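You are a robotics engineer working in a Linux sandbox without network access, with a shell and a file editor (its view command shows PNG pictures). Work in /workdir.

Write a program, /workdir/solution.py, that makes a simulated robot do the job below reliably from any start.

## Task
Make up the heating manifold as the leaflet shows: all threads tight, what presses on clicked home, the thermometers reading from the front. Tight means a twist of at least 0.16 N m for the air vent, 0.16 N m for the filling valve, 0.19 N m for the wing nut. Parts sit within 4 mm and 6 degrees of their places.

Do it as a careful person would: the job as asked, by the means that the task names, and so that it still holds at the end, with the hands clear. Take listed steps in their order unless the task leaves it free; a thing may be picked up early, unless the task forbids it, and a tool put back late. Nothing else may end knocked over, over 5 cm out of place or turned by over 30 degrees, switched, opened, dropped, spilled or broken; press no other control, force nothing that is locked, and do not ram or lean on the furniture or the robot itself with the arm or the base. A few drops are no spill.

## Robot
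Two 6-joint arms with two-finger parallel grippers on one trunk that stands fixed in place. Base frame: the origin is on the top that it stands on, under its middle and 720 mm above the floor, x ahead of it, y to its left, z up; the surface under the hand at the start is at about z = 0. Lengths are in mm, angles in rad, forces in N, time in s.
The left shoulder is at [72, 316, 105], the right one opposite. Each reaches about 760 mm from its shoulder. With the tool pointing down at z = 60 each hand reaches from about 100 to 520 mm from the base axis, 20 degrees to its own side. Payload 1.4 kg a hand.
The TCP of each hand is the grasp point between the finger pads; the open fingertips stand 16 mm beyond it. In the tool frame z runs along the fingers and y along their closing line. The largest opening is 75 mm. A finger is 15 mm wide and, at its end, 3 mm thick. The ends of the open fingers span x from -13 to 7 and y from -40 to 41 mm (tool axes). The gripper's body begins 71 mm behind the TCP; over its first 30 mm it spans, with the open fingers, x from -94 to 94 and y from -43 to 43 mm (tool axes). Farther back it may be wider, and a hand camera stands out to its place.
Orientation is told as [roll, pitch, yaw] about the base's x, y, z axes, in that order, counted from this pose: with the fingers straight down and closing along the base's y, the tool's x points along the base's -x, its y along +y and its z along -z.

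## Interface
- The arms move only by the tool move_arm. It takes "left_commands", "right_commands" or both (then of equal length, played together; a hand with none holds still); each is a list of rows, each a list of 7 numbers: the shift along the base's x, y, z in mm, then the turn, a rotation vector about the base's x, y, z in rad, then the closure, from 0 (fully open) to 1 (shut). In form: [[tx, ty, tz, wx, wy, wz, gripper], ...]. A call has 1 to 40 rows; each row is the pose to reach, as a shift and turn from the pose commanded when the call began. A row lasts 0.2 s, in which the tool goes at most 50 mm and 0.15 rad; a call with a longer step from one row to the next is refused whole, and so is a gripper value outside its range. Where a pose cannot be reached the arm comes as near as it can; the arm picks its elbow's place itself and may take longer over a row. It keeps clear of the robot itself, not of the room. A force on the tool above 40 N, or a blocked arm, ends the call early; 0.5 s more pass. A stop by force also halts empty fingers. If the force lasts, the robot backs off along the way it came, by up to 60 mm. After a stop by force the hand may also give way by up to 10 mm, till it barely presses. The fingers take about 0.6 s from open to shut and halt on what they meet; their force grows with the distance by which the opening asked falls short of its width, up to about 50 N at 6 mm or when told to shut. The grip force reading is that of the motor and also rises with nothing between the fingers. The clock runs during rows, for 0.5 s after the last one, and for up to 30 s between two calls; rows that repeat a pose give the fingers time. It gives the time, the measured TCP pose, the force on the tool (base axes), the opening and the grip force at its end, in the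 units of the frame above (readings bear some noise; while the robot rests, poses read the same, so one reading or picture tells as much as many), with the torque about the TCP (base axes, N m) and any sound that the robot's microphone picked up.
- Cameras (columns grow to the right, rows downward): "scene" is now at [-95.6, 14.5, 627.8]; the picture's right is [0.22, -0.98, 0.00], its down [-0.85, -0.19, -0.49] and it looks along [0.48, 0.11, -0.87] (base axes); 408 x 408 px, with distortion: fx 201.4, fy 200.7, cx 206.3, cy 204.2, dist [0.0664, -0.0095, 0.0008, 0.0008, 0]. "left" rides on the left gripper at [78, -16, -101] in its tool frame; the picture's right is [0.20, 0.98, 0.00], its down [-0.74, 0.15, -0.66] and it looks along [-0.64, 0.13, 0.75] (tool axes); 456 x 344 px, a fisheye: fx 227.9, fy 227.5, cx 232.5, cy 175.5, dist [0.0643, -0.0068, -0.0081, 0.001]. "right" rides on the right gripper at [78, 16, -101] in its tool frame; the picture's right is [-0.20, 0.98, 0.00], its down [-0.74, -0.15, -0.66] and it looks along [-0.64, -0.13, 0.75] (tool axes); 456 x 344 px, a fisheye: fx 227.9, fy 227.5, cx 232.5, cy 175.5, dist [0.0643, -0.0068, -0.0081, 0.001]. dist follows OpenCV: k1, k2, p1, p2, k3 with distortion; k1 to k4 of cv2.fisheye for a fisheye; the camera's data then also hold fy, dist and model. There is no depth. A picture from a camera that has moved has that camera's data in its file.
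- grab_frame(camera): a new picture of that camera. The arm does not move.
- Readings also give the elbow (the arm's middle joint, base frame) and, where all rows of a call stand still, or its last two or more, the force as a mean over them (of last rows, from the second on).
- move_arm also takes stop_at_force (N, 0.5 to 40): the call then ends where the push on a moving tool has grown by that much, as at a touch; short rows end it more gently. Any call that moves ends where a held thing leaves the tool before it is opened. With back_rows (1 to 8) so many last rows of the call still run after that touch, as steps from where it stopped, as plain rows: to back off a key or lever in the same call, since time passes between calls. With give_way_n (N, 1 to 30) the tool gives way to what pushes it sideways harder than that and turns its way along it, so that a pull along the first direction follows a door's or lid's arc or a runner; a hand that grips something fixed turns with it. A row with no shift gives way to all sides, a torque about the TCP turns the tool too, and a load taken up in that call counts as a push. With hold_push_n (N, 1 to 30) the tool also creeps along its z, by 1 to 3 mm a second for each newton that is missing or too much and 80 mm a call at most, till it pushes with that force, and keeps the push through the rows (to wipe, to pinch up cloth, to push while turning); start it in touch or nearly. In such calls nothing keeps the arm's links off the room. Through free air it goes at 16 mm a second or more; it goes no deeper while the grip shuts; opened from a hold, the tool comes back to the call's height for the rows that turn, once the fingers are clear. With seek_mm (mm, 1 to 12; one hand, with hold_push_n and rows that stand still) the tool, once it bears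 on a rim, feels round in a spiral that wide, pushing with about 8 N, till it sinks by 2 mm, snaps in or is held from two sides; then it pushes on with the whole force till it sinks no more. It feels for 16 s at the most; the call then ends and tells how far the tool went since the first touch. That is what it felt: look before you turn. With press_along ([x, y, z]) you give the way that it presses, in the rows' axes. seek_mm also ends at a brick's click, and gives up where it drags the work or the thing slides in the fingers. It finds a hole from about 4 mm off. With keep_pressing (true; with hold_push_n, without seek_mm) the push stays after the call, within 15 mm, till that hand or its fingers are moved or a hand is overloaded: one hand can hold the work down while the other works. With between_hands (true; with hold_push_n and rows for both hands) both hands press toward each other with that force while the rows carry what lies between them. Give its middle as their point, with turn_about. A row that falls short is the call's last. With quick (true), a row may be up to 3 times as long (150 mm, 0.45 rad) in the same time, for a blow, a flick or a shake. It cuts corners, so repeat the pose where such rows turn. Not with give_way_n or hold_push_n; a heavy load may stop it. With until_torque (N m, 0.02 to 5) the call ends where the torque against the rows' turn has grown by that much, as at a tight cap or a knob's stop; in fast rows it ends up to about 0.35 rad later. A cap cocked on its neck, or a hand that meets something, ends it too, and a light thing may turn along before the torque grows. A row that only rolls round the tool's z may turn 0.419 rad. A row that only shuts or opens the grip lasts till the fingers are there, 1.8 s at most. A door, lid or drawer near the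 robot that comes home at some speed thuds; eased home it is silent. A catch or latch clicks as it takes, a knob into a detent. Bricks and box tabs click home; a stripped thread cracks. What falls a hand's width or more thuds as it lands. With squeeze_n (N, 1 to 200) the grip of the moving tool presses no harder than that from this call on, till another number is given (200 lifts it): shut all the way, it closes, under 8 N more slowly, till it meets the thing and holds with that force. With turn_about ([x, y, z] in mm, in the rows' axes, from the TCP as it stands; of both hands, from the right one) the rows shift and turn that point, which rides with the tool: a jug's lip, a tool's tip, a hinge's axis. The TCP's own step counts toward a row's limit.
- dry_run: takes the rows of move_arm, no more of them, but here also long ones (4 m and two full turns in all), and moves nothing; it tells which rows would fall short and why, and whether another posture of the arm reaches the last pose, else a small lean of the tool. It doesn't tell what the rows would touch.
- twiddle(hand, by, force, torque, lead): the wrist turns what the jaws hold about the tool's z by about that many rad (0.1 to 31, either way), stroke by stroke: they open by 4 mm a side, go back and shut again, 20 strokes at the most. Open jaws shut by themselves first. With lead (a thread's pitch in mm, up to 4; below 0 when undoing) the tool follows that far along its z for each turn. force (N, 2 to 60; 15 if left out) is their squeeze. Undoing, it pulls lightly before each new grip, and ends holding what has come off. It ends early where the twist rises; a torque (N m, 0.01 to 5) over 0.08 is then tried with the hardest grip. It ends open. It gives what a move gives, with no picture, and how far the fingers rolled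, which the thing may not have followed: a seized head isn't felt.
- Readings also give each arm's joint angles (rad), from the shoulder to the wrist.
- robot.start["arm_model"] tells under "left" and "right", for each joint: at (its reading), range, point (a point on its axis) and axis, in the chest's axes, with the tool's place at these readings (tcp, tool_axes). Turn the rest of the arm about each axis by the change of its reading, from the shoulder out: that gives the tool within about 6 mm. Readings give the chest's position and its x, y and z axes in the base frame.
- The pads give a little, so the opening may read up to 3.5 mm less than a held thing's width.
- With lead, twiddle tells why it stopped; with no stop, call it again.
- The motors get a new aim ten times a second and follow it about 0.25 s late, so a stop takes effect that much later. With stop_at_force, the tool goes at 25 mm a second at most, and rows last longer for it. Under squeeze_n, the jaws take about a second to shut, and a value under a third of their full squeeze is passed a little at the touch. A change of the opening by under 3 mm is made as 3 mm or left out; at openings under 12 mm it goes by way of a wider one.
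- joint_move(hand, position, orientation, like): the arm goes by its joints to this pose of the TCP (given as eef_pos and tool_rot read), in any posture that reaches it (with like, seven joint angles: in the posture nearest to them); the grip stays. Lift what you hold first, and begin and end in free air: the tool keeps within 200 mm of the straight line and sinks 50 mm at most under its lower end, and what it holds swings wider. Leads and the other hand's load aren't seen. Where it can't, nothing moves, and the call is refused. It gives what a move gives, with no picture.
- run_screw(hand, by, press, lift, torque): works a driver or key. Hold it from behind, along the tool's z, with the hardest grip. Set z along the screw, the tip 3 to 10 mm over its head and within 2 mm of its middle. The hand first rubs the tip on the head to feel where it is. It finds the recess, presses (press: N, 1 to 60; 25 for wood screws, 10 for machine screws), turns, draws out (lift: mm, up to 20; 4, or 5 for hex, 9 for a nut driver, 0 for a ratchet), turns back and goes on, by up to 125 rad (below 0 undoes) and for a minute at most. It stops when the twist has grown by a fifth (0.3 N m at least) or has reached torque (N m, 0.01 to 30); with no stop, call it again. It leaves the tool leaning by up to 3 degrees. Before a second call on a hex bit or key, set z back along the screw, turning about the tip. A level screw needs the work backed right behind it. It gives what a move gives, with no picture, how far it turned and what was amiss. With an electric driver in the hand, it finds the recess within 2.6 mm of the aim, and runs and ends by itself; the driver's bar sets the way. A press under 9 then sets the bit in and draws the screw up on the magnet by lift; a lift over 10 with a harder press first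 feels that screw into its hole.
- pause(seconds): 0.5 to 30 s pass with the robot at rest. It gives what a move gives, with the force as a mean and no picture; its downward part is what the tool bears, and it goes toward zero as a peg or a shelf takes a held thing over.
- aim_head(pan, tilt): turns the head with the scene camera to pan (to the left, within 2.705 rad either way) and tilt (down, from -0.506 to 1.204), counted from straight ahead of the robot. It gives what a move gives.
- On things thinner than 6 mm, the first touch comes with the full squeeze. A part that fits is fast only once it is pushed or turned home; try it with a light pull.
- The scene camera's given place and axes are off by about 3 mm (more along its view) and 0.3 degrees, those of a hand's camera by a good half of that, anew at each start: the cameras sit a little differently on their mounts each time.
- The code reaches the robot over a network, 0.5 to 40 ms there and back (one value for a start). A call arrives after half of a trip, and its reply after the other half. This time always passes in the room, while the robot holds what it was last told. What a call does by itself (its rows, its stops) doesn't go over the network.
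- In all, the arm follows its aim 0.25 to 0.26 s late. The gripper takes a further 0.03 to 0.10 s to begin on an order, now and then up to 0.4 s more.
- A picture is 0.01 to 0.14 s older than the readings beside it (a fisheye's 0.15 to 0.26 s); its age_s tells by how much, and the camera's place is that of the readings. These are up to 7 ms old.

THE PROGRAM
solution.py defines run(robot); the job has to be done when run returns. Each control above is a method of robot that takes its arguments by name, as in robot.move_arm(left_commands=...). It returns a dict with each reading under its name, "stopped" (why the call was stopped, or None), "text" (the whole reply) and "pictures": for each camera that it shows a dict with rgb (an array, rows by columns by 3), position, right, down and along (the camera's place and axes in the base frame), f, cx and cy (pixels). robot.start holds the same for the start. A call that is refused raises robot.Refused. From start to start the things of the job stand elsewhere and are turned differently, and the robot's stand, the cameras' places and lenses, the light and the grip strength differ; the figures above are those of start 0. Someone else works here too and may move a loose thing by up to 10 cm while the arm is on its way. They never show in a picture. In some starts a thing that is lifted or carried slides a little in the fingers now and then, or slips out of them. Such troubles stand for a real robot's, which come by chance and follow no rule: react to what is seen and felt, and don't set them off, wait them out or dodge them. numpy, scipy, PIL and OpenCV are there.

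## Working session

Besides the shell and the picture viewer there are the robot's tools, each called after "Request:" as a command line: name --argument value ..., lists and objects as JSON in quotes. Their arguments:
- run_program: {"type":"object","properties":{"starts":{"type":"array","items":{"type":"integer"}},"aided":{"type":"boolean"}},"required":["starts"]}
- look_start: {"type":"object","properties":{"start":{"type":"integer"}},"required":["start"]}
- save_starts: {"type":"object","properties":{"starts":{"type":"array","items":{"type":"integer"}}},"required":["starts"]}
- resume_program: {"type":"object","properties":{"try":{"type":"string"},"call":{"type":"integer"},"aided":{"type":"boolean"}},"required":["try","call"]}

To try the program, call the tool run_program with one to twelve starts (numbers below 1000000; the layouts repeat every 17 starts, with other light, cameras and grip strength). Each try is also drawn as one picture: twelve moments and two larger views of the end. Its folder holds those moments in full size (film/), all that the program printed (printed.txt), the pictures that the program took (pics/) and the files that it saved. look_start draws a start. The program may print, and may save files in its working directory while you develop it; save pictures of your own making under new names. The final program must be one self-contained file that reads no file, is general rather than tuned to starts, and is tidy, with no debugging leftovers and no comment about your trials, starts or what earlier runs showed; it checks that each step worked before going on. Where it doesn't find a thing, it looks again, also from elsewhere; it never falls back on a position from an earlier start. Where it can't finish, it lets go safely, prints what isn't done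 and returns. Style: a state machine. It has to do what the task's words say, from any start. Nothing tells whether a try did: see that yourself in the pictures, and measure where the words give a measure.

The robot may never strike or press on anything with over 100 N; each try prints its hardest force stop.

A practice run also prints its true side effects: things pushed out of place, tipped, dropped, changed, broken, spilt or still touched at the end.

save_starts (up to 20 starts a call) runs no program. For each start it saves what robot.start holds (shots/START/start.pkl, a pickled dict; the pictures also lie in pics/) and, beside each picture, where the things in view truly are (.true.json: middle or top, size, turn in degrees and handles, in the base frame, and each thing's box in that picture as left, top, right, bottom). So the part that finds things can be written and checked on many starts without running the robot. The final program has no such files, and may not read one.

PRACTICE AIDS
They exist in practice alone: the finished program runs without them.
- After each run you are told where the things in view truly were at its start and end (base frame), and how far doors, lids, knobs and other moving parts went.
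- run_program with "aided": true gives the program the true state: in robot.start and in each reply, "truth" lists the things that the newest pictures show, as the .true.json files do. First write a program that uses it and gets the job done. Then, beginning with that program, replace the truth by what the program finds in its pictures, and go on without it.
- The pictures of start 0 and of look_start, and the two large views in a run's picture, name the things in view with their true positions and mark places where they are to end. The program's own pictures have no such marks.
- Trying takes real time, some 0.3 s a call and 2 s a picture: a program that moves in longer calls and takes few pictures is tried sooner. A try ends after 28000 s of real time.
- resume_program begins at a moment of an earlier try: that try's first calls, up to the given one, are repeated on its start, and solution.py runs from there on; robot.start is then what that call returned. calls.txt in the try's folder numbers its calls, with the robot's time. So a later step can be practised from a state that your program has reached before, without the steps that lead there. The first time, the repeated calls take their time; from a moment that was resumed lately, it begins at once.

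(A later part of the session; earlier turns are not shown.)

View /workdir/v/a.png

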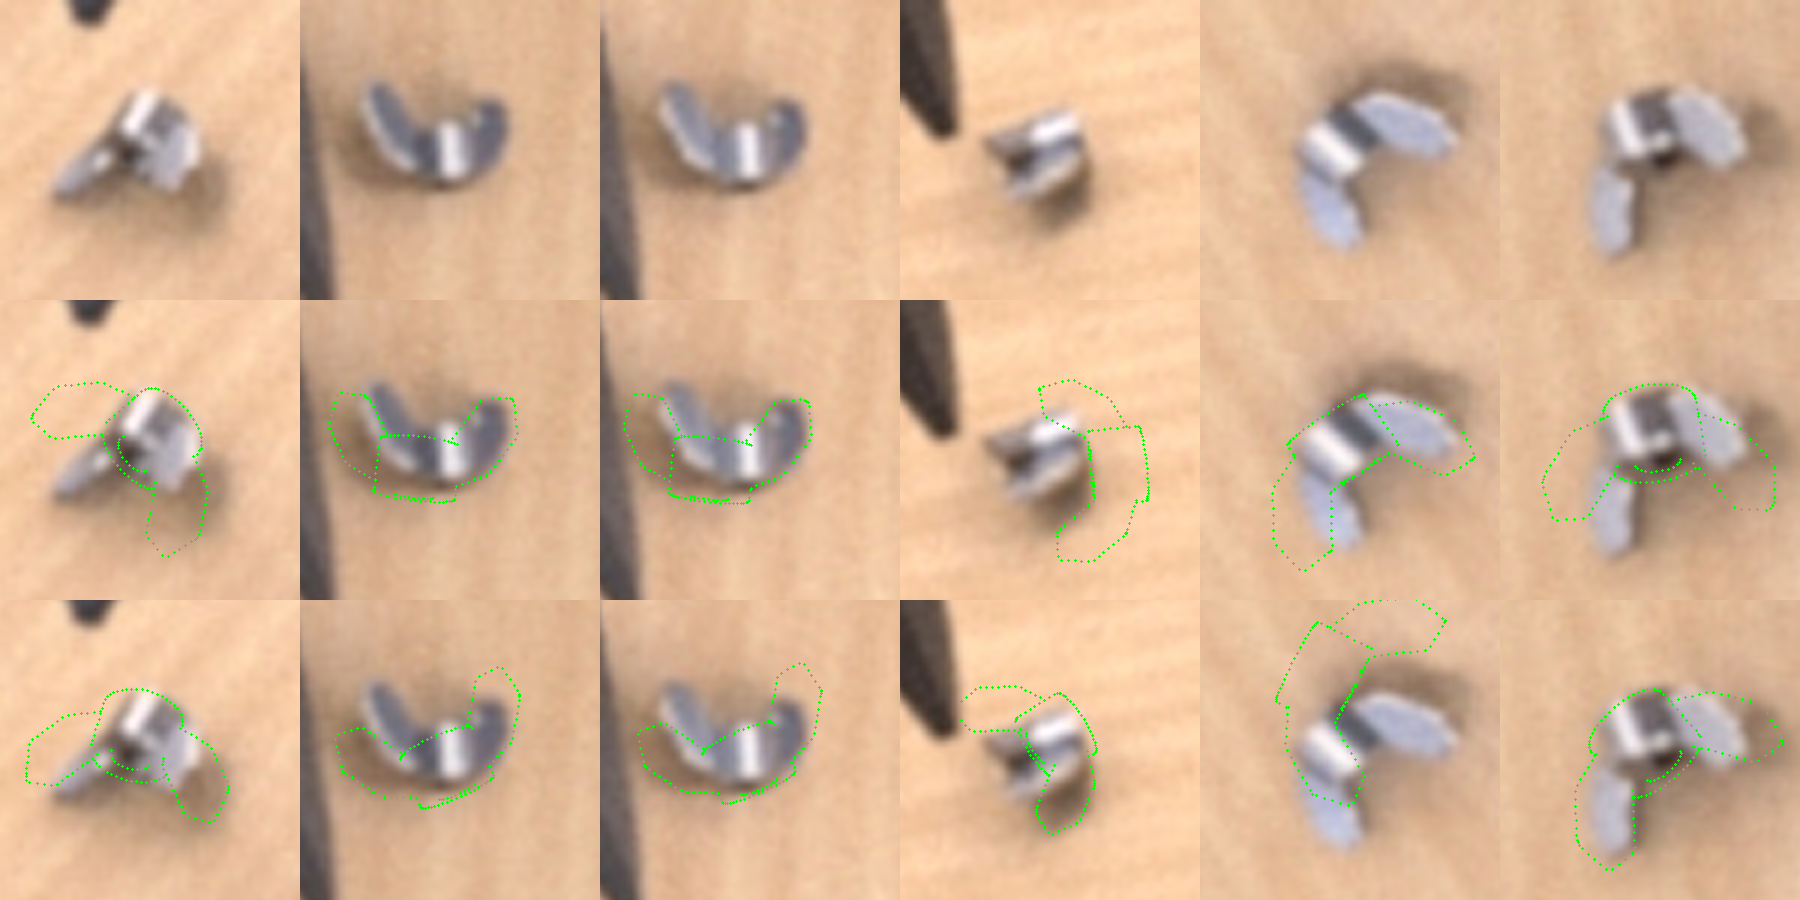

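```bash
cd /workdir; wc -l src/*; ls; ls dev; cat dev/mk.sh; cat dev/logger.py
```

```text
   108 src/a_geom.py
   136 src/b_shape.py
   223 src/c_parts.py
   237 src/d_vision.py
    68 src/e_kin.py
   394 src/f_arm.py
   315 src/g_room.py
   268 src/h_plan.py
   241 src/i_bench.py
   188 src/j_hands.py
   240 src/k_join.py
   202 src/l_job.py
  2620 total
bak
dev
pics
runs
shots
solution.py
src
start0
v
aimchk.py
base.py
c1.py
c2.py
c3.py
c4.py
c5.py
c6.py
cl.py
cls.py
crops.py
ed.py
ev.py
exhead.py
expl1.py
expl2.py
expl3.py
expl4.py
fake.py
flex.py
jq.py
k1.py
lag.py
land.py
lg.sh
logger.py
mk.sh
models.py
mon.sh
p1.py
pv.py
replay.py
rf.py
rs.py
sh.py
sk.py
sv.py
t1.py
t10.py
t11.py
t12.py
t13.py
t14.py
t15.py
t16.py
t17.py
t18.py
t19.py
t2.py
t20.py
t21.py
t22.py
t23.py
t24.py
t25.py
t26.py
t27.py
t28.py
t29.py
t3.py
t30.py
t31.py
t32.py
t33.py
t4.py
t40.py
t41.py
t42.py
t43.py
t44.py
t45.py
t46.py
t47.py
t48.py
t49.py
t5.py
t50.py
t51.py
t52.py
t6.py
t60.py
t61.py
t62.py
t63.py
t64.py
t65.py
t66.py
t66b.py
t67.py
t68.py
t69.py
t69b.py
t7.py
t70.py
t71.py
t72.py
t73.py
t74.py
t8.py
t9.py
tk.py
vw.py
x_a.py
x_b.py
x_joint.py
x_skip.py
x_survey.py
zoom.py
#!/bin/bash
# usage: mk.sh [extra dev files appended]
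cd /workdir; cat src/*.py "$@" > solution.py


# ---- development logging
import pickle, time, io, base64, zlib, traceback
np.set_printoptions(precision=3, suppress=True, linewidth=200)
_LOG = open('log.txt', 'w'); _PICS = []; _T0 = time.time(); _ROB = {}
def _fmt(x):
    if isinstance(x, (list, tuple)) and len(x) and all(isinstance(v, (int, float)) for v in x): x = np.array(x, float)
    if isinstance(x, np.ndarray) and x.ndim == 1:
        if len(x) == 6 and np.abs(x[:3]).max() > 0.2: return '[%.1f %.1f %.1f|%.3f %.3f %.3f]' % tuple(x)
        return '[' + ' '.join('%.3g' % round(v, 3) for v in x) + ']'
    return '%.3g' % round(x, 3) if isinstance(x, float) else str(x)
def log(*a):
    _LOG.write('%4.0f %3d ' % (_ROB.get('t', 0), _ROB.get('n', 0)) + ' '.join(map(_fmt, a)) + '\n'); _LOG.flush()
class Spy:
    def __init__(s, r): s._r = r; s.start = r.start; s.Refused = r.Refused; s.f = open('calls.pkl', 'wb')
    def __getattr__(s, k):
        def call(**kw):
            o = getattr(s._r, k)(**kw); _ROB['n'] = _ROB.get('n', 0) + 1; _ROB['t'] = o.get('t', _ROB.get('t', 0))
            if k == 'grab_frame': _ROB['pic'] = o['pictures'][kw['camera']]
            else:
                pickle.dump((_ROB['n'], k, kw, {a: b for a, b in o.items() if a != 'pictures'}), s.f); s.f.flush()
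                odd = [l for l in o['text'].split('\n') if l and not l.startswith(('t:', 'left_', 'right_', 'chest', 'head pan', 'left joints allow', 'right joints allow', 'every row', 'stops so far'))]
                if odd: log('    !', k, ' / '.join(odd)[:400])
            return o
        return call
_look = Arm.look; _PF = open('pics.pkl', 'wb')
def look(self):
    p = _look(self); d = dict(_ROB['pic']); d['rgb'] = cv2.imencode('.jpg', d['rgb'][..., ::-1], [cv2.IMWRITE_JPEG_QUALITY, 97, cv2.IMWRITE_JPEG_SAMPLING_FACTOR, cv2.IMWRITE_JPEG_SAMPLING_FACTOR_444])[1]
    pickle.dump(dict(n=_ROB['n'], data=d, pose=p.pose, mount=self.mount, width=self.width, hand=self.hand, q=self.slackened(), held=self.held, load=self.load and self.load.kind.name, state=_ROB['dump']() if 'dump' in _ROB else None), _PF); _PF.flush()
    return p
Arm.look = look
def dump(b):
    r = b.room
    return dict(plate=r.plate and r.plate.pose, leaflet=r.leaflet and r.leaflet.pose, parts=[(p.kind.name, p.pose, p.merit, p.place and p.place.label, any(p is a.load for a in b.arms)) for p in r.parts],
                arms=[(a.error, a.mount, a.sense, a.q) for a in b.arms], place=b.place and b.place.label)
def checkpoint(b):
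    class P(pickle.Pickler):
        def persistent_id(s, o):
            if isinstance(o, type) and globals().get(o.__name__) is o: return ('g', o.__name__)
            if isinstance(o, Kind): return ('k', o.name)
            if isinstance(o, Spy): return ('r', 0)
            if isinstance(o, Planner): return ('p', 0)
            if isinstance(o, Shape):
                if o is LEAFLET: return ('g', 'LEAFLET')
                for k in KINDS.values():
                    if k.shape is o: return ('s', k.name)
            if isinstance(o, np.ndarray) and o.ndim == 3 and o.size > 1e5: return ('z', o.shape)
    f = io.BytesIO(); P(f).dump((b, _ROB['n'])); open('ck_%04d.bin' % _ROB['n'], 'wb').write(zlib.compress(f.getvalue())); log('checkpoint', _ROB['n'])
def restore(robot, blob):
    class U(pickle.Unpickler):
        def persistent_load(s, i):
            t, v = i
            return globals()[v] if t == 'g' else KINDS[v] if t == 'k' else KINDS[v].shape if t == 's' else robot if t == 'r' else np.broadcast_to(np.float32(0), v) if t == 'z' else None
    b, _ROB['n'] = U(io.BytesIO(zlib.decompress(base64.b64decode(blob)))).load(); b.planner = Planner(b.room); _ROB['dump'] = lambda: dump(b)
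    return b
CK = None
def SKIP(b): return ()
_choose, _survey = Job.choose, Job.survey
def survey(b):
    s = _survey(b); pickle.dump(dump(b), open('state.pkl', 'wb'))
    log('SURVEYED', ' '.join('%s(%d,%d)%.2f' % (p.kind.name.split()[-1][:5], *p.middle[:2], p.merit) for p in b.room.parts))
    skip = SKIP(b); log('SKIP', skip); b.ck = -1
    for p in b.places:
        if any(w in p.label for w in skip): p.tries = 1000
    return s
def choose(b):
    n = sum(p.done for p in b.places)
    if n != getattr(b, 'ck', -1): b.ck = n; b.built = None, None; checkpoint(b)
    return _choose(b)
Job.choose, Job.survey = choose, survey
def run(robot):
    b = restore(Spy(robot), CK) if CK else Job(Spy(robot)); _ROB['dump'] = lambda: dump(b); state = b.choose if CK else None
    for _ in range(6):
        try: b.run(state); break
        except Exception:
            log('EXCEPTION', traceback.format_exc()); b.trouble = None; b.in_a_row += 2; state = b.recover
            if b.place: b.place.tries += 7
    log('END', [p.label for p in b.places if not p.done and p.tries < 1000], 'setbacks', b.setbacks, 'cpu', time.process_time(), 'rss', __import__('resource').getrusage(0).ru_maxrss // 1024)
```

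```bash
cd /workdir; cat src/d_vision.py
```

```text
# --------------------------------------------------------------------------------------------- vision

GRAIN_FLOOR = 12.0


class Picture:
    """One camera picture with its lens model and, per pixel, how well it suits each colour."""

    def __init__(self, data):
        self.rgb = np.ascontiguousarray(data['rgb'], np.float32)
        self.fisheye = data.get('model') == 'fisheye'
        self.focal = np.array([data['f'], data.get('fy', data['f'])])
        self.middle = np.array([data['cx'], data['cy']])
        self.dist = np.r_[np.asarray(data.get('dist', []), float), np.zeros(5)]
        u, _, vt = np.linalg.svd(np.array([data['right'], data['down'], data['along']], float).T)
        self.pose = pose(data['position'], u @ vt)
        self.size = np.array(self.rgb.shape[1::-1])
        self.hand, self.arm, self.q, self.opening = [], None, None, None
        self.grain = self._grain()
        self.suits = self._colours()

    def update(self):
        """For a hand's camera: takes its true pose, and that of the hand before it, from what is known of the arm."""
        self.pose = self.arm.tool(self.q) @ self.arm.mount
        self.hand = [(hand_shape(round(self.opening)), inverse(self.arm.mount))]

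    def _grain(self):
        """Per pixel, the sharpness of an edge there (0 to 1) and twice the angle of its normal, as a complex number."""
        light = np.sqrt(self.rgb + 8)
        slope = cv2.Sobel(light, -1, 1, 0) + 1j * cv2.Sobel(light, -1, 0, 1)
        square = (slope ** 2).sum(2)
        real, imaginary, size = (cv2.GaussianBlur(v, (0, 0), 0.7) for v in (square.real, square.imag, (abs(slope) ** 2).sum(2)))
        return (real + 1j * imaginary) / (size + GRAIN_FLOOR)

    def _colours(self):
        r, g, b = np.log(cv2.GaussianBlur(self.rgb, (0, 0), 0.6) + 8).transpose(2, 0, 1)
        u, v, light = r - g, b - g, (r + g + b) / 3
        wood = (u > 0.07) & (u < 0.32) & (v < -0.06) & (v > -0.36) & (light > 4.4) & (r < 5.55)
        usual = np.median(np.c_[u[wood], v[wood], light[wood]], 0) if wood.sum() > 1500 else (0.17, -0.17, 5.0)
        clipped, yellow = ramp(r, 5.53, 5.56), ramp(v / usual[1], 0.2, 0.5)
        u, v, level = u - usual[0] + 0.17, v - usual[1] - 0.17, usual[2]
        red = ramp(u + 0.35 * np.minimum(v, 0), 0.25, 0.45)
        blue = ramp(v - u, 0.35, 0.6)
        brass = ramp(-v, 0.33, 0.52) * (1 - red)
        plain = np.clip(1 - red - blue - brass, 0, 1)
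        warm, dim = np.maximum(ramp(u - v, 0.14, 0.27), clipped * yellow), ramp(level - light, 0.35, 0.7)
        neutral = plain * (1 - warm)
        busy = ramp(cv2.GaussianBlur(abs(self.grain), (0, 0), 1.5), 0.25, 0.55)
        suits = np.zeros(self.rgb.shape[:2] + (ANY + 1,), np.float32)
        for colour, value in ((WOOD, plain * warm), (RED, red), (BLUE, blue), (BRASS, brass), (STEEL, neutral),
                              (GREY, neutral), (WHITE, neutral * (1 - 0.6 * dim)), (HAND, plain * dim), (HOLE, 0.7),
                              (DARK, neutral * ramp(level - light, 0.1, 0.45)), (CHROME, np.maximum(neutral, 0.55 * plain * busy))):
            suits[..., colour] = value
        return suits

    def pixels(self, p):
        """Pixels of points given in the camera's axes."""
        d, x, y, z = self.dist, p[..., 0], p[..., 1], p[..., 2]
        if self.fisheye:
            r = np.hypot(x, y) + 1e-9
            a = np.minimum(np.arctan2(r, z), 1.5)
            s = a * a
            k = a * (1 + s * (d[0] + s * (d[1] + s * (d[2] + s * d[3])))) / r
            x, y = x * k, y * k
        else:
            z = np.maximum(z, 0.45 * np.hypot(x, y))
            x, y = x / z, y / z
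            s = x * x + y * y
            k = 1 + s * (d[0] + s * (d[1] + s * d[4]))
            x, y = (x * k + 2 * d[2] * x * y + d[3] * (s + 2 * x * x), y * k + d[2] * (s + 2 * y * y) + 2 * d[3] * x * y)
        return np.stack([x, y], -1) * self.focal + self.middle

    def rays(self, uv):
        """Unit rays, in the camera's axes, through the given pixels."""
        goal = (np.asarray(uv, float) - self.middle) / self.focal
        guess = goal.copy()
        for _ in range(6):
            if self.fisheye:
                a = np.linalg.norm(guess, axis=-1, keepdims=True) + 1e-9
                ray = np.concatenate([guess * np.sin(a) / a, np.cos(a)], -1)
            else:
                ray = unit(np.concatenate([guess, np.ones_like(guess[..., :1])], -1))
            guess += 0.87 * (goal - (self.pixels(ray) - self.middle) / self.focal)
        return ray

    def inside(self, uv, rim=3):
        ok = np.all((uv > rim) & (uv < self.size - 1 - rim), -1)
        return ok & (np.linalg.norm(uv - self.size / 2, axis=-1) < 246 - rim) if self.fisheye else ok

    def suit(self, uv, colour):
        x, y = (np.clip(np.rint(uv[..., k]).astype(int), 0, self.size[k] - 1) for k in (0, 1))
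        return self.suits[y, x, colour]

    def edge_at(self, uv, normal):
        """How well an edge with this normal shows at each place (-1 to 1)."""
        x, y = (np.clip(np.rint(uv[..., k]).astype(int), 0, self.size[k] - 1) for k in (0, 1))
        return (self.grain[y, x] * (normal[..., 0] - 1j * normal[..., 1]) ** 2).real

    def colour_at(self, uv):
        grid = np.ascontiguousarray(uv, np.float32)
        return cv2.remap(self.rgb, grid[..., 0], grid[..., 1], cv2.INTER_LINEAR, borderMode=cv2.BORDER_REPLICATE)


def first_hit(bodies, rays):
    """Depth and colour of what each ray from the camera meets first; bodies are (shape, pose in the camera)."""
    depth, colour = np.full(len(rays), np.inf), np.full(len(rays), -1)
    for shape, T in bodies:
        d, solid = shape.cast(inverse(T)[:3, 3], rays @ T[:3, :3])
        nearer = d < depth
        depth[nearer], colour[nearer] = d[nearer], shape.colour[solid[nearer]]
    return depth, colour


def outline(picture, shape, T, others, ground):
    """The edge points of a shape at T (camera axes) that should show, with the colours inside and outside.

    Chrome takes on any colour, but its creases show as well as its outline.
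    """
    point, along, face_a, face_b, solid = shape.edges()
    sight = point - inverse(T)[:3, 3]
    a, b = (face_a * sight).sum(1), (face_b * sight).sum(1)
    crease = (shape.colour[solid] == CHROME) & (a < 0) & ((face_a * face_b).sum(1) < 0.6)
    index = np.nonzero((a * b < 0) | crease)[0]
    p = apply(T, point[index])
    uv = picture.pixels(p)
    tangent = picture.pixels(p + 0.2 * along[index] @ T[:3, :3].T) - uv
    normal = unit(tangent[:, ::-1] * (1, -1))
    outward = unit(np.cross(p, along[index] @ T[:3, :3].T))
    outward *= np.sign((outward * ((face_a + face_b)[index] @ T[:3, :3].T)).sum(1))[:, None]
    normal *= np.sign((normal * (picture.pixels(p + 0.2 * outward) - uv)).sum(1))[:, None]
    reach = np.linalg.norm(p, axis=1)
    density = np.linalg.norm(tangent, axis=1) / 0.2 * shape.spacing
    keep = picture.inside(uv) & (density > 0.25)
    index, p, normal, outward, reach, density = (v[keep] for v in (index, p, normal, outward, reach, density))
    bodies, step = [(shape, T)] + others, outward * (reach / picture.focal[0])[:, None]
    depth, colour = first_hit(bodies, unit(np.concatenate([p - 0.3 * step, p + 0.6 * step, p - 2.2 * step, p + 2.2 * step])))
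    depth, colour = depth.reshape(4, -1), colour.reshape(4, -1)
    own = shape.colour[solid[index]]
    colour[colour < 0] = ground
    keep = ((colour[0] == own) & (depth[0] > reach - 6) & (depth[1] > reach - 4) & (colour[1] != own)
            & (colour[2] == own) & (colour[3] == colour[1]) & (colour[1] != HAND))
    keep = np.where(own == CHROME, (depth[:2].max(0) > reach - 1) & (colour[2:] != HAND).all(0), keep)
    return index[keep], normal[keep], own[keep], colour[1][keep], np.minimum(density[keep] / 3, 1)


def find_edges(picture, uv, normal, inner, outer, span):
    """Along each normal, the offset (pixels) and quality of the colour step that suits the two colours best."""
    offsets = np.arange(-span - 2, span + 2.1, 0.5)
    line = uv[:, None] + offsets[None, :, None] * normal[:, None]
    side = (normal[:, ::-1] * (1, -1))[:, None]
    rgb = (picture.colour_at(line - side) + picture.colour_at(line) + picture.colour_at(line + side)) / 3
    slope = np.linalg.norm(rgb[:, 4:] - rgb[:, :-4], axis=2) + np.linalg.norm(rgb[:, 3:-1] - rgb[:, 1:-3], axis=2)
    left, mid, right = slope[:, 1:-3], slope[:, 2:-2], slope[:, 3:-1]
    a, b = picture.suit(line, inner[:, None]), picture.suit(line, outer[:, None])
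    evidence = np.clip(np.maximum(a[:, :-8] - a[:, 8:], b[:, 8:] - b[:, :-8]), 0, 1)
    evidence = np.where(inner[:, None] == CHROME, 0.5 * picture.edge_at(line[:, 4:-4], normal[:, None]) + 0.1,
                        (0.15 + evidence) * (0.3 + 0.7 * a[:, :-8]) / 1.15)
    quality = (mid >= left) * (mid > right) * evidence * mid / (mid + 40)
    centres = offsets[4:-4]
    best = np.argmax(quality * np.exp(-0.5 * (centres / (0.7 * span)) ** 2), 1)
    rows = np.arange(len(uv))
    left, mid, right = left[rows, best], mid[rows, best], right[rows, best]
    fine = 0.25 * (right - left) / np.maximum(2 * mid - left - right, 1e-6)
    return centres[best] + np.clip(fine, -0.25, 0.25) + 0.15, quality[rows, best]


def find_pattern(picture, uv, normal, weight, span):
    """Where edge points show best if they are shifted and turned as a whole, whatever the colours."""
    reach, centre = np.arange(-round(1.5 * span), round(1.5 * span) + 1), uv.mean(0)
    steps = np.stack(np.meshgrid(reach, reach), -1).reshape(-1, 1, 2)
    turns = [rotation(angle * EZ)[:2, :2] for angle in np.linspace(-0.07, 0.07, 7) * math.sqrt(span)]
    scores = np.array([picture.edge_at(centre + (uv - centre) @ R + steps, normal @ R) @ weight for R in turns])
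    turn, step = np.unravel_index(np.argmax(scores), scores.shape)
    return centre + (uv - centre) @ turns[turn] + steps[step]


class Fit:
    """A fitted pose and its covariance; support and count tell how many of the model's edges were found on it.

    bare is the share of its outline beside which the bench shows where it should.
    """

    def __init__(self, T, cov, support=0.0, count=0.0, bare=0.0):
        self.pose, self.cov, self.support, self.count, self.bare = T, cov, support, count, bare


def fit_edges(picture, shape, T, prior, others=(), ground=WOOD, spans=(10, 6, 4, 2.5, 2), anchor=None):
    """Fits the pose T (camera axes) of a shape to the picture's edges.

    prior is the information matrix of the step from anchor to the result. others only hide edges or lie behind them.
    """
    anchor = T if anchor is None else anchor
    fit = Fit(T, np.linalg.inv(prior))
    for span in spans:
        index, normal, inner, outer, density = outline(picture, shape, T, list(others), ground)
        if len(index) < 6:
            return Fit(T, fit.cov)
        point = shape.edges()[0][index]
        uv = picture.pixels(apply(T, point))
        if span > 3 and (inner == CHROME).all():
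            found, quality = find_pattern(picture, uv, normal, density, span), 0.4
        else:
            offset, quality = find_edges(picture, uv, normal, inner, outer, span)
            found = uv + normal * offset[:, None]
        for scale in (0.6 * span, 0.4 * span, 0.25 * span, 0.25 * span):
            p = apply(T, point)
            uv = picture.pixels(p)
            miss = ((found - uv) * normal).sum(1)
            rate = np.stack([((picture.pixels(p + 0.1 * e) - uv) * normal).sum(1) / 0.1 for e in np.eye(3)], 1)
            J = np.c_[rate, np.cross(p - T[:3, 3], rate)]
            weight = density * quality / (1 + (miss / scale) ** 2) ** 2 / max(0.5, 0.3 * span) ** 2
            cov = np.linalg.inv(J.T @ (J * weight[:, None]) + prior)
            T = nudged(T, cov @ (J.T @ (weight * miss) - prior @ difference(T, anchor)))
        good = np.where(inner == CHROME, picture.edge_at(uv, normal) / 0.6, (np.abs(miss) < 1.0) & (quality > 0.08))
        count = float(np.clip(density @ good, 0, density.sum()))
        bare = picture.suit(uv + 3 * normal, WOOD) @ (outer == WOOD) / max(1, (outer == WOOD).sum())
        fit = Fit(T, cov, count / density.sum(), count, bare)
    return fit


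def fit_widely(picture, shape, starts, prior, others, spans, anchor=None, enough=0.85):
    """The best of the fits from several poses; the first is kept unless another is clearly better."""
    best = None
    for T in starts:
        fit = fit_edges(picture, shape, T, prior, others, spans=spans, anchor=anchor)
        if best is None or fit.support * fit.count > 1.15 * best.support * best.count:
            best = fit
        if best.support > enough and best.count > 30:
            break
    return best


def information(spread, R=np.eye(3), lever=(0, 0, 0)):
    """Information matrix of a pose whose six spreads are given in the axes R, for the point lever from its origin."""
    B = np.kron(np.eye(2), R.T)
    B[:3, 3:] = R.T @ np.cross(lever, np.eye(3))
    return B.T @ np.diag(1 / np.asarray(spread, float) ** 2) @ B
```

```bash
cd /workdir; cat src/i_bench.py src/j_hands.py
```

```text
# ------------------------------------------------------------------------------------ looking about

BARS, CONVINCING = ('red bar', 'blue bar'), 0.45


class Bench:
    """Getting to know the bench: where the plate, the leaflet and the parts are, and how the arms' readings err."""

    def __init__(self, robot):
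        self.robot = robot
        self.arms = [Arm(robot, hand) for hand in SIDE]
        self.room = Room(self.arms)
        self.planner, self.calibration = Planner(self.room), Calibration(self.arms)
        self.plate = Shape(plate_solids(), 4)
        self.sample, self.calibrated, self.trail = {}, False, np.zeros(3)

    def travel(self, arm, goal, opening=None, beyond=()):
        """Takes the arm to a posture by a clear path."""
        for other in self.arms:
            if other is not arm and np.abs(other.q - PARKED).max() > 0.2:
                self.park(other)
        self.come_free(arm)
        width = max(arm.opening if opening is None else opening, arm.width * bool(arm.load))
        path = self.planner.route(arm, goal, width, beyond)
        if path is None:
            raise NoWay(f'the {arm.hand} arm has no clear way')
        arm.follow(path, opening)
        arm.anchor()

    def come_free(self, arm):
        """Lifts the hand out from between things."""
        if arm.adrift:
            arm.anchor()
        for _ in range(2):
            if self.room.clearance(arm, arm.q[None], arm.width, load=load_points(arm))[0] < 2 and arm.tool()[2, 3] < 200:
                arm.rise(22)

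    def hover(self, arm, T, height, opening=None):
        """Takes the tool to this height over T; a place that can't be come at is barred from further plans."""
        q = arm.joints(T)
        try:
            self.travel(arm, arm.raised(q, [height])[0], opening, [q])
        except Trouble:
            self.planner.barred.append((arm, q))
            raise

    def park(self, arm):
        self.come_free(arm)
        path = self.planner.route(arm, PARKED, arm.width)
        arm.follow(path or self.way_up(arm) + [PARKED], rest=0)

    @staticmethod
    def way_up(arm):
        """A way straight up and back from wherever the arm is, to above everything."""
        path = list(column(arm, arm.tool(), [40, 90]))
        return path + [np.r_[path[-1][0], PARKED[1:5], path[-1][5]]]

    def clear_the_view(self):
        for arm in self.arms:
            arm.anchor()
            arm.follow(self.way_up(arm) + [PARKED], OPEN, rest=0)

    def head_sweep(self, pan, bodies):
        self.robot.aim_head(pan=pan, tilt=1.0)
        self.robot.pause(seconds=0.5)
        return Sweep(Picture(self.robot.grab_frame(camera='scene')['pictures']['scene']), bodies)

    def find_fixture(self, sweep, shape, key, colour, spread, spans, support=0.7):
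        camera, yaws = inverse(sweep.picture.pose), np.arange(-0.4, 0.41, 0.05)
        guesses = sweep.guesses(shape.skin(600), np.eye(4), key, colour, yaws, self.room.on_bench, 8, 4, 30)
        fits = [fit_edges(sweep.picture, shape, camera @ T, information(spread, camera[:3, :3]), spans=spans) for T in guesses]
        fit = max(fits, key=lambda fit: fit.support * fit.count, default=None)
        if fit is None or fit.support < support:
            return None
        T = sweep.picture.pose @ fit.pose
        return Body(shape, shift(*T[:2, 3]) @ spin(EZ, heading(T[:3, 0])))

    def find_fixtures(self):
        """Finds the plate, the leaflet and the bars with the head's camera."""
        room = self.room
        for pan in (0.0, 0.5, -0.5, 0.25, -0.25):
            sweep = self.head_sweep(pan, room.bodies())
            room.plate = room.plate or self.find_fixture(sweep, self.plate, (-BAR_X, 60, PLATE_TOP), BLUE,
                                                         [15, 15, 2, 0.005, 0.005, 0.1], (5, 3, 2, 1.5))
            room.leaflet = room.leaflet or self.find_fixture(sweep, LEAFLET, (10, 0, 17), WHITE,
                                                             [25, 25, 2, 0.005, 0.02, 0.1], (10, 7, 5, 3, 2))
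            if room.plate and room.leaflet:
                sweep.hide(in_camera(sweep.picture, room.bodies()))
                for kind in self.missing(BARS, 0.2):
                    room.add(sweep.parts(kind, room.on_bench, room.bodies(), 2)[:1])
                if not self.missing(BARS, 0.2):
                    return
        if not (room.plate and room.leaflet):
            raise Trouble('the plate or the leaflet is not to be seen')

    def missing(self, names=KINDS, merit=0.35):
        return [KINDS[name] for name in names
                if sum(part.kind.name == name and part.merit > merit for part in self.room.parts) < KINDS[name].count]

    def tour(self, arm, postures):
        """Pictures from these postures, taken in a short round; those that can't be reached are left out."""
        postures = list(postures)
        while postures:
            k = int(np.argmin([(np.abs(q - arm.q) * (2.5, 2, 2, 1, 1, 1)).max() for q in postures]))
            try:
                self.travel(arm, postures.pop(k), OPEN)
            except Trouble:
                continue
            yield arm.look()

    def free_views(self, arm, postures):
        return self.room.clearance(arm, postures, OPEN) > 18

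    def calibrate(self, arm):
        """Looks at the plate from several sides and fits the error of the arm's readings to what is seen."""
        room, pictures, found = self.room, [], 0
        self.sample[arm] = arm.look()
        points = apply(room.plate.pose, [(x, y, PLATE_TOP) for x in (-70, 0, 70) for y in (-110, 0, 110)])
        postures, sight = self.planner.viewpoints(arm, self.sample[arm], points)
        postures = postures[np.argsort(-sight.sum(1))[:160]]
        weights = np.array([2, 2, 2, 1, 1, 0.7])
        for picture in self.tour(arm, spread_out(postures[self.free_views(arm, postures)] * weights, 7) / weights):
            pictures.append(picture)
            found += self.sight_plate(picture, wide=found < 3)
        if found < 3:
            raise Trouble(f'the {arm.hand} camera does not make out the plate')
        arm.find_mount(pictures)
        self.recalibrate()
        return pictures

    def sight_plate(self, picture, wide):
        """Adds a sighting of the plate to the calibration; wide allows for a camera pose that is still rough."""
        room = self.room
        picture.update()
        T = inverse(picture.pose) @ room.plate.pose
        starts = [spin(axis, 0.06) @ T for axis in (EX, -EX, EY, -EY)] * wide + [T]
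        others = picture.hand + in_camera(picture, room.bodies(room.plate)) * (not wide)
        fits = [fit_edges(picture, self.plate, S, information([20] * 3 + [0.1] * 3), others, anchor=T,
                          spans=(20, 14, 10, 6, 4, 2.5, 2)) for S in starts]
        fit = max(fits, key=lambda fit: fit.count)
        if fit.support < 0.7 or fit.count < 120:
            return False
        self.calibration.sightings.append((picture, fit))
        self.recalibrate()
        return True

    def recalibrate(self):
        """Refits the arms' errors to all that they have seen before the work began, and moves the parts to suit."""
        if not self.calibrated:
            self.calibration.landmarks = [(apply(part.rest, part.kind.middle)[2], part.views)
                                          for part in self.room.parts if len(part.views) > 1]
            self.calibration.solve(self.room.plate.pose)
        for part in self.room.parts:
            if part.picture is not None and part.picture.arm is not None:
                part.picture.update()
                part.pose = part.picture.pose @ part.fit.pose
                part.pose = part.settled(part.picture.pose[:3, 3], self.room.floor(part.middle))

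    def cells(self, on_plate=False):
        """A grid of points over the part of the bench on which loose parts may lie, or over the plate."""
        p = np.array([(x, y, 15.0) for x in range(90, 760, 40) for y in range(-700, 701, 40)])
        near = self.room.plate.shape.distance(apply(inverse(self.room.plate.pose), p)) < 12
        return p[self.room.on_bench(p) & (near == on_plate)]

    def scan(self, arm, points, most=9):
        """Pictures of those of the points that are on the arm's side, from as few postures as will do."""
        points = points[points[:, 1] * SIDE[arm.hand] < 30]
        if not len(points):
            return
        postures, sight = self.planner.viewpoints(arm, self.sample[arm], points)
        sight *= self.planner.random.uniform(0.8, 1, (len(sight), 1))
        chosen, seen = [], np.zeros(len(points))
        while len(chosen) < most:
            gain = np.maximum(sight - seen, 0).sum(1)
            k = int(np.argmax(gain))
            if gain[k] < max(0.3, 0.012 * len(points)):
                break
            if self.free_views(arm, postures[k:k + 1])[0]:
                chosen.append(postures[k])
                seen = np.maximum(seen, np.minimum(1.4 * sight[k], 1))
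            sight[k] = 0
        yield from self.tour(arm, chosen)

    def take_in(self, picture, kinds, on_plate=False):
        """Adds the parts of these kinds that the picture shows to what is known.

        Once the bench has been surveyed, only what no convincing part accounts for is searched.
        """
        picture.update()
        room, eye = self.room, picture.pose[:3, 3]
        fixed = [body for body in room.bodies() if body.kind not in kinds or body.place is not None
                 or self.calibrated and body.merit > CONVINCING]
        sweep = Sweep(picture, [body for body in fixed if not (on_plate and body is room.plate)])
        for kind in kinds:
            found = sweep.parts(kind, lambda p: room.on_bench(p) & (np.linalg.norm(p - eye, axis=1) < 450), fixed,
                                kind.count + 1 + 4 * self.calibrated, PLATE_TOP * on_plate)
            room.add(found)
            sure = [part for part in found if part.merit > CONVINCING and part in room.parts]
            fixed = fixed + sure
            sweep.hide(in_camera(picture, sure))
        self.recalibrate()

    def take_stock(self):
        """Finds everything on the bench, and looks again for what is missing."""
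        kinds, pictures = list(KINDS.values()), []
        self.clear_the_view()
        self.find_fixtures()
        for arm in self.arms:
            for picture in itertools.chain(self.calibrate(arm), self.scan(arm, self.cells())):
                self.take_in(picture, kinds)
                pictures.append(picture)
        self.calibrated = True
        for picture in pictures:
            self.take_in(picture, self.missing(merit=0.62))
        for arm in 2 * self.arms[::-1]:
            self.room.keep_best()
            log('missing', [kind.name for kind in self.missing()])
            self.seek(arm, self.cells(), self.missing(), lambda: not self.missing())
        self.room.keep_best()

    def seek(self, arm, points, kinds, enough, on_plate=False):
        """Looks over these points for parts of these kinds, till enough are found."""
        for picture in () if enough() else self.scan(arm, points):
            self.take_in(picture, kinds, on_plate)
            if enough():
                return

    def look_for(self, kind, near):
        """Seeks a loose part: first round the point near, then all over the bench, and last on the plate."""
        def found():
            return any(part.merit > 0.33 for part in self.room.loose(kind))

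        cells = self.cells()
        arms = sorted(self.arms, key=lambda arm: length(arm_base(arm.hand) - near))
        for points, on_plate in ((cells[np.linalg.norm(cells - near, axis=1) < 170], False), (cells, False),
                                 (self.cells(True), True)):
            for arm in arms:
                self.seek(arm, points, [kind], found, on_plate)
        self.room.keep_best()


# ------------------------------------------------------------------------------------- handling parts

PAD = np.array([0.0, 0.0, 8.0])
GRASP_SLACK = np.array([1.8, 1.8, 2, 0.06, 0.06, 0.05])
WIDE_SPANS, NARROW_SPANS = (14, 9, 6, 4, 2.5, 2), (6, 4, 2.5, 2)


def dial_upright(part, picture, T):
    """The pose T of a part; that of a thermometer is turned to suit its dial, if the picture shows that clearly."""
    if not part.kind.dial:
        return T
    turned, clarity = dial_heading(picture, T)
    log('   dial', clarity, 'turn', difference(turned, T)[5])
    part.dial_read |= clarity > 0.45
    return turned if clarity > 0.45 else T


class Handling(Bench):
    """Taking parts up and setting them down, guided by the hand's camera."""

    def remeasure(self, part, picture, spans, reaches=()):
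        """Fits a part anew where it is thought to lie, or else within one of these reaches of that.

        Says whether it is there, or may be, being hidden.
        """
        kind, bodies = part.kind, self.room.bodies(part)
        others = picture.hand + in_camera(picture, bodies)

        def quality(found):
            return found.fit.support * colour_share(picture, kind, found.fit.pose, others)[0] * (found.fit.count > 14)

        best = first = max((Sweep(picture, None).measure(kind, part.pose @ turn, others, spans) for turn in kind.mix_ups), key=quality)
        hidden = colour_share(picture, kind, inverse(picture.pose) @ part.pose, others)[1] < 0.45
        for reach, enough in zip(reaches, (0.3, 0.3) if len(kind.rests) == 1 else (0.7, 0.3)):
            if quality(best) < enough and not hidden:
                rivals = Sweep(picture, bodies).parts(kind, lambda p: np.linalg.norm((p - part.middle)[:, :2], axis=1) < reach,
                                                      bodies, 3, self.room.floor(part.middle), 2 + reach / 50)
                best = max([best] + rivals, key=lambda f: quality(f) * math.sqrt(f.fit.count) * (1.15 if f is first else 1))
        log('   remeasure', kind.name, 'q', quality(best), 'first', quality(first), 'hidden', hidden, 'n', best.fit.count, 'moved', difference(best.pose, part.pose))
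        if quality(best) < 0.3:
            return hidden
        part.pose, part.picture, part.merit = dial_upright(part, picture, best.pose), None, max(part.merit, quality(best))
        if not kind.round and part.rest is not kind.rests[0]:
            level = part.settled(part.middle + EZ)
            part.pose = shift(*(part.middle - apply(level, kind.middle))) @ level
        return True

    def locate(self, part, picture):
        """Measures a part and its loose neighbours in a picture from close by; says whether it may be there."""
        for other in self.room.loose():
            if other is not part and length(other.middle - part.middle) < 110:
                self.remeasure(other, picture, (9, 6, 4, 2.5, 2))
        return self.remeasure(part, picture, WIDE_SPANS, (35, 140) if part.place is None else ())

    def forget(self, part, near):
        """Gives up a part that is not where it was thought to be; it is to be sought near this point."""
        self.room.parts.remove(part)
        self.trail = near
        if part.place is not None:
            part.place.part, part.place = None, None

    def take_hold(self, move):
        """Closes the fingers on the move's part."""
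        arm, part, kind = move.arm, move.part, move.part.kind
        grasps, width = kind.grasps[kind.family == kind.family[move.number]], kind.widths[move.number]
        planned = part.pose @ kind.grasps[move.number]

        def nearest_grasp():
            grip = min(grasps, key=lambda G: length((part.pose @ G - planned)[:3, :3]))
            if kind.round or part.rest is kind.rests[0]:
                return grip
            tips = apply(part.pose @ grip, hand_balls(arm.hand, round(width))[:, :3])[:, 2].min() - self.room.floor(part.middle)
            return grip @ shift(z=np.clip(tips - 0.8, 0, 3))

        self.hover(arm, planned, HOVER, move.opening)
        if not self.locate(part, arm.look()) and not self.room.doubted(part):
            self.room.phantoms.append(part)
            self.forget(part, part.middle)
            raise Trouble(f'the {kind.name} is not where it was')
        goal = part.pose @ nearest_grasp()
        if length(difference(goal, planned) / np.repeat([16, 0.3], 3)) > 1:
            raise Trouble(f'the {kind.name} lies otherwise than thought')
        arm.approach(goal, PAD, GRASP_SLACK, 7)
        self.remeasure(part, arm.look(), NARROW_SPANS)
        grip = nearest_grasp()
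        goal = part.pose @ grip
        miss = arm.steer(goal, PAD, GRASP_SLACK)
        above = arm.lower(apply(goal, PAD)[2], PAD)
        off = difference(inverse(arm.tool()) @ goal, np.eye(4))
        if above > 6:
            log('  blocked', kind.name, 'above', above, 'F', arm.push)
            part.failures.append((arm.hand, goal))
            self.planner.barred.append((arm, arm.joints(goal)))
            arm.rise(HOVER - min(above, 25))
            raise Trouble(f'the hand does not get down to the {kind.name}')
        arm.grip(0)
        log('  grip', kind.name, 'above', above, 'off', off, 'width', arm.width, 'of', width, 'loose', kind.loose[move.number])
        arm.firm = not kind.loose[move.number]
        if not (width - 6 if arm.firm else 4) < arm.width < width + 4:
            part.failures.append((arm.hand, goal))
            empty = arm.width < 4
            arm.grip(move.opening)
            arm.rise(HOVER)
            if empty and part.merit < 0.35 or len(part.failures) > 3:
                self.room.phantoms.append(part)
                self.forget(part, part.middle)
            raise Trouble(f'the fingers did not close on the {kind.name} as they should')
        part.picture, part.views = None, []
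        arm.load, arm.held = part, shift(off[0], 0, off[2]) @ spin(EY, off[4]) @ inverse(grip)

    def measure_hold(self, arm, picture, doubting=False):
        """Measures how a firmly held load sits in the fingers; unless it is on its seat, it may have slid far."""
        if arm.width < 3:
            raise Trouble(f'the {arm.load.kind.name} has slipped out of the fingers')
        if not arm.firm:
            return
        kind, to_camera = arm.load.kind, inverse(arm.mount)
        others = picture.hand + in_camera(picture, self.room.bodies())

        def fitted(T, give, spans):
            lever = apply(to_camera, PAD) - T[:3, 3]
            prior = information([give, 0.5, give, 0.012, give / 35, 0.012], to_camera[:3, :3], lever)
            twist = np.r_[0, 0, 0, T[:3, 2]] * 0.1 * (kind.joint == 'screw' and not kind.round)
            return fit_edges(picture, kind.shape, T, np.linalg.inv(np.linalg.inv(prior) + np.outer(twist, twist)), others, spans=spans)

        fit = first = fitted(to_camera @ arm.held, 1.5, (10, 7, 4, 2.5, 2))
        if doubting or fit.support < 0.65 and arm.load.place is None:
            slides = [shift(x, 0, z) @ shift(*PAD) @ spin(EY, turn) @ shift(*-PAD)
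                      for turn in (0, -0.3, 0.3) for x in (0, -8, 8) for z in (-6, 0, 7, 14)]
            fits = sorted((fitted(to_camera @ slide @ arm.held, 6, (14, 9, 5)) for slide in slides), key=lambda f: -f.count)
            fits = [fit] + [fitted(f.pose, 3, (7, 4, 2.5, 2)) for f in fits[:6]]
            fit = max(fits, key=lambda f: f.support ** 2 * f.count * (1.5 if f is first else 1))
        log('   hold', kind.name, 'sup', fit.support, 'first', first.support, 'n', fit.count, 'moved', difference(arm.mount @ fit.pose, arm.held), 'w', arm.width)
        if fit.support > (0.45 if fit is first else 0.6):
            arm.held = arm.mount @ inverse(picture.pose) @ dial_upright(arm.load, picture, picture.pose @ fit.pose)

    def carry(self, arm, targets, final, height):
        """Takes the load to this height over the best of the targets, and gives the number of that."""
        for _ in range(4):
            k, _ = self.planner.placing(arm, arm.load, targets, inverse(arm.held), arm.width, final, 60)
            if k is None:
                break
            try:
                self.hover(arm, targets[k] @ inverse(arm.held), height)
                return k
            except NoWay:
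                continue
        raise NoWay(f'there is no room to set the {arm.load.kind.name} down')

    @staticmethod
    def let_go(arm, T):
        """Opens the fingers on a part that rests at T, and leaves it."""
        arm.load.pose, arm.load = T, None
        arm.grip(arm.width + 16)
        arm.rise(HOVER)

    @staticmethod
    def landed(arm, poses):
        """These poses of the load, lowered till it, or else a finger, meets the bench."""
        balls = hand_balls(arm.hand, round(arm.width + 12))
        fingers = apply(inverse(arm.held), balls[balls[:, 2] > -2, :3])
        lowest = np.minimum(apply(poses, arm.load.shape.corners)[..., 2].min(1), apply(poses, fingers)[..., 2].min(1) + 1)
        return np.array([shift(z=-z) @ T for z, T in zip(lowest, poses)])

    def lay_down(self, arm, stops):
        """Sets the load down on the bench in one of these poses, or near one."""
        part, random = arm.load, self.planner.random
        slack = np.array([4, 4, 2, 0.03, 0.03, min(0.1, 8 / part.kind.size.max())])
        stops = self.landed(arm, stops)
        try:
            k = self.carry(arm, stops, False, 30)
        except NoWay:
            steps = random.uniform(-1, 1, (60, 6)) * (12, 12, 0, 0, 0, 0.15)
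            stops = np.array([nudged(stops[random.integers(len(stops))], step) for step in steps])
            stops = stops[self.planner.margins(part, stops) > 4]
            k = self.carry(arm, stops, False, 30)
        self.measure_hold(arm, arm.look())
        stop, point = self.landed(arm, stops[k:k + 1])[0], apply(arm.held, part.kind.middle)
        goal = stop @ inverse(arm.held)
        arm.approach(goal, point, slack, 8)
        miss = arm.steer(goal, point, slack)
        above = arm.lower(apply(goal, point)[2] - 2, point)
        log('  set down', part.kind.name, 'miss', miss, 'above', above, 'F', arm.push, 'lean', angle_between(stop[:3, 2], EZ))
        part.pose, part.failures = arm.tool() @ arm.held, []
        self.let_go(arm, part.settled(part.middle + EZ))
        self.locate(part, arm.look())
```

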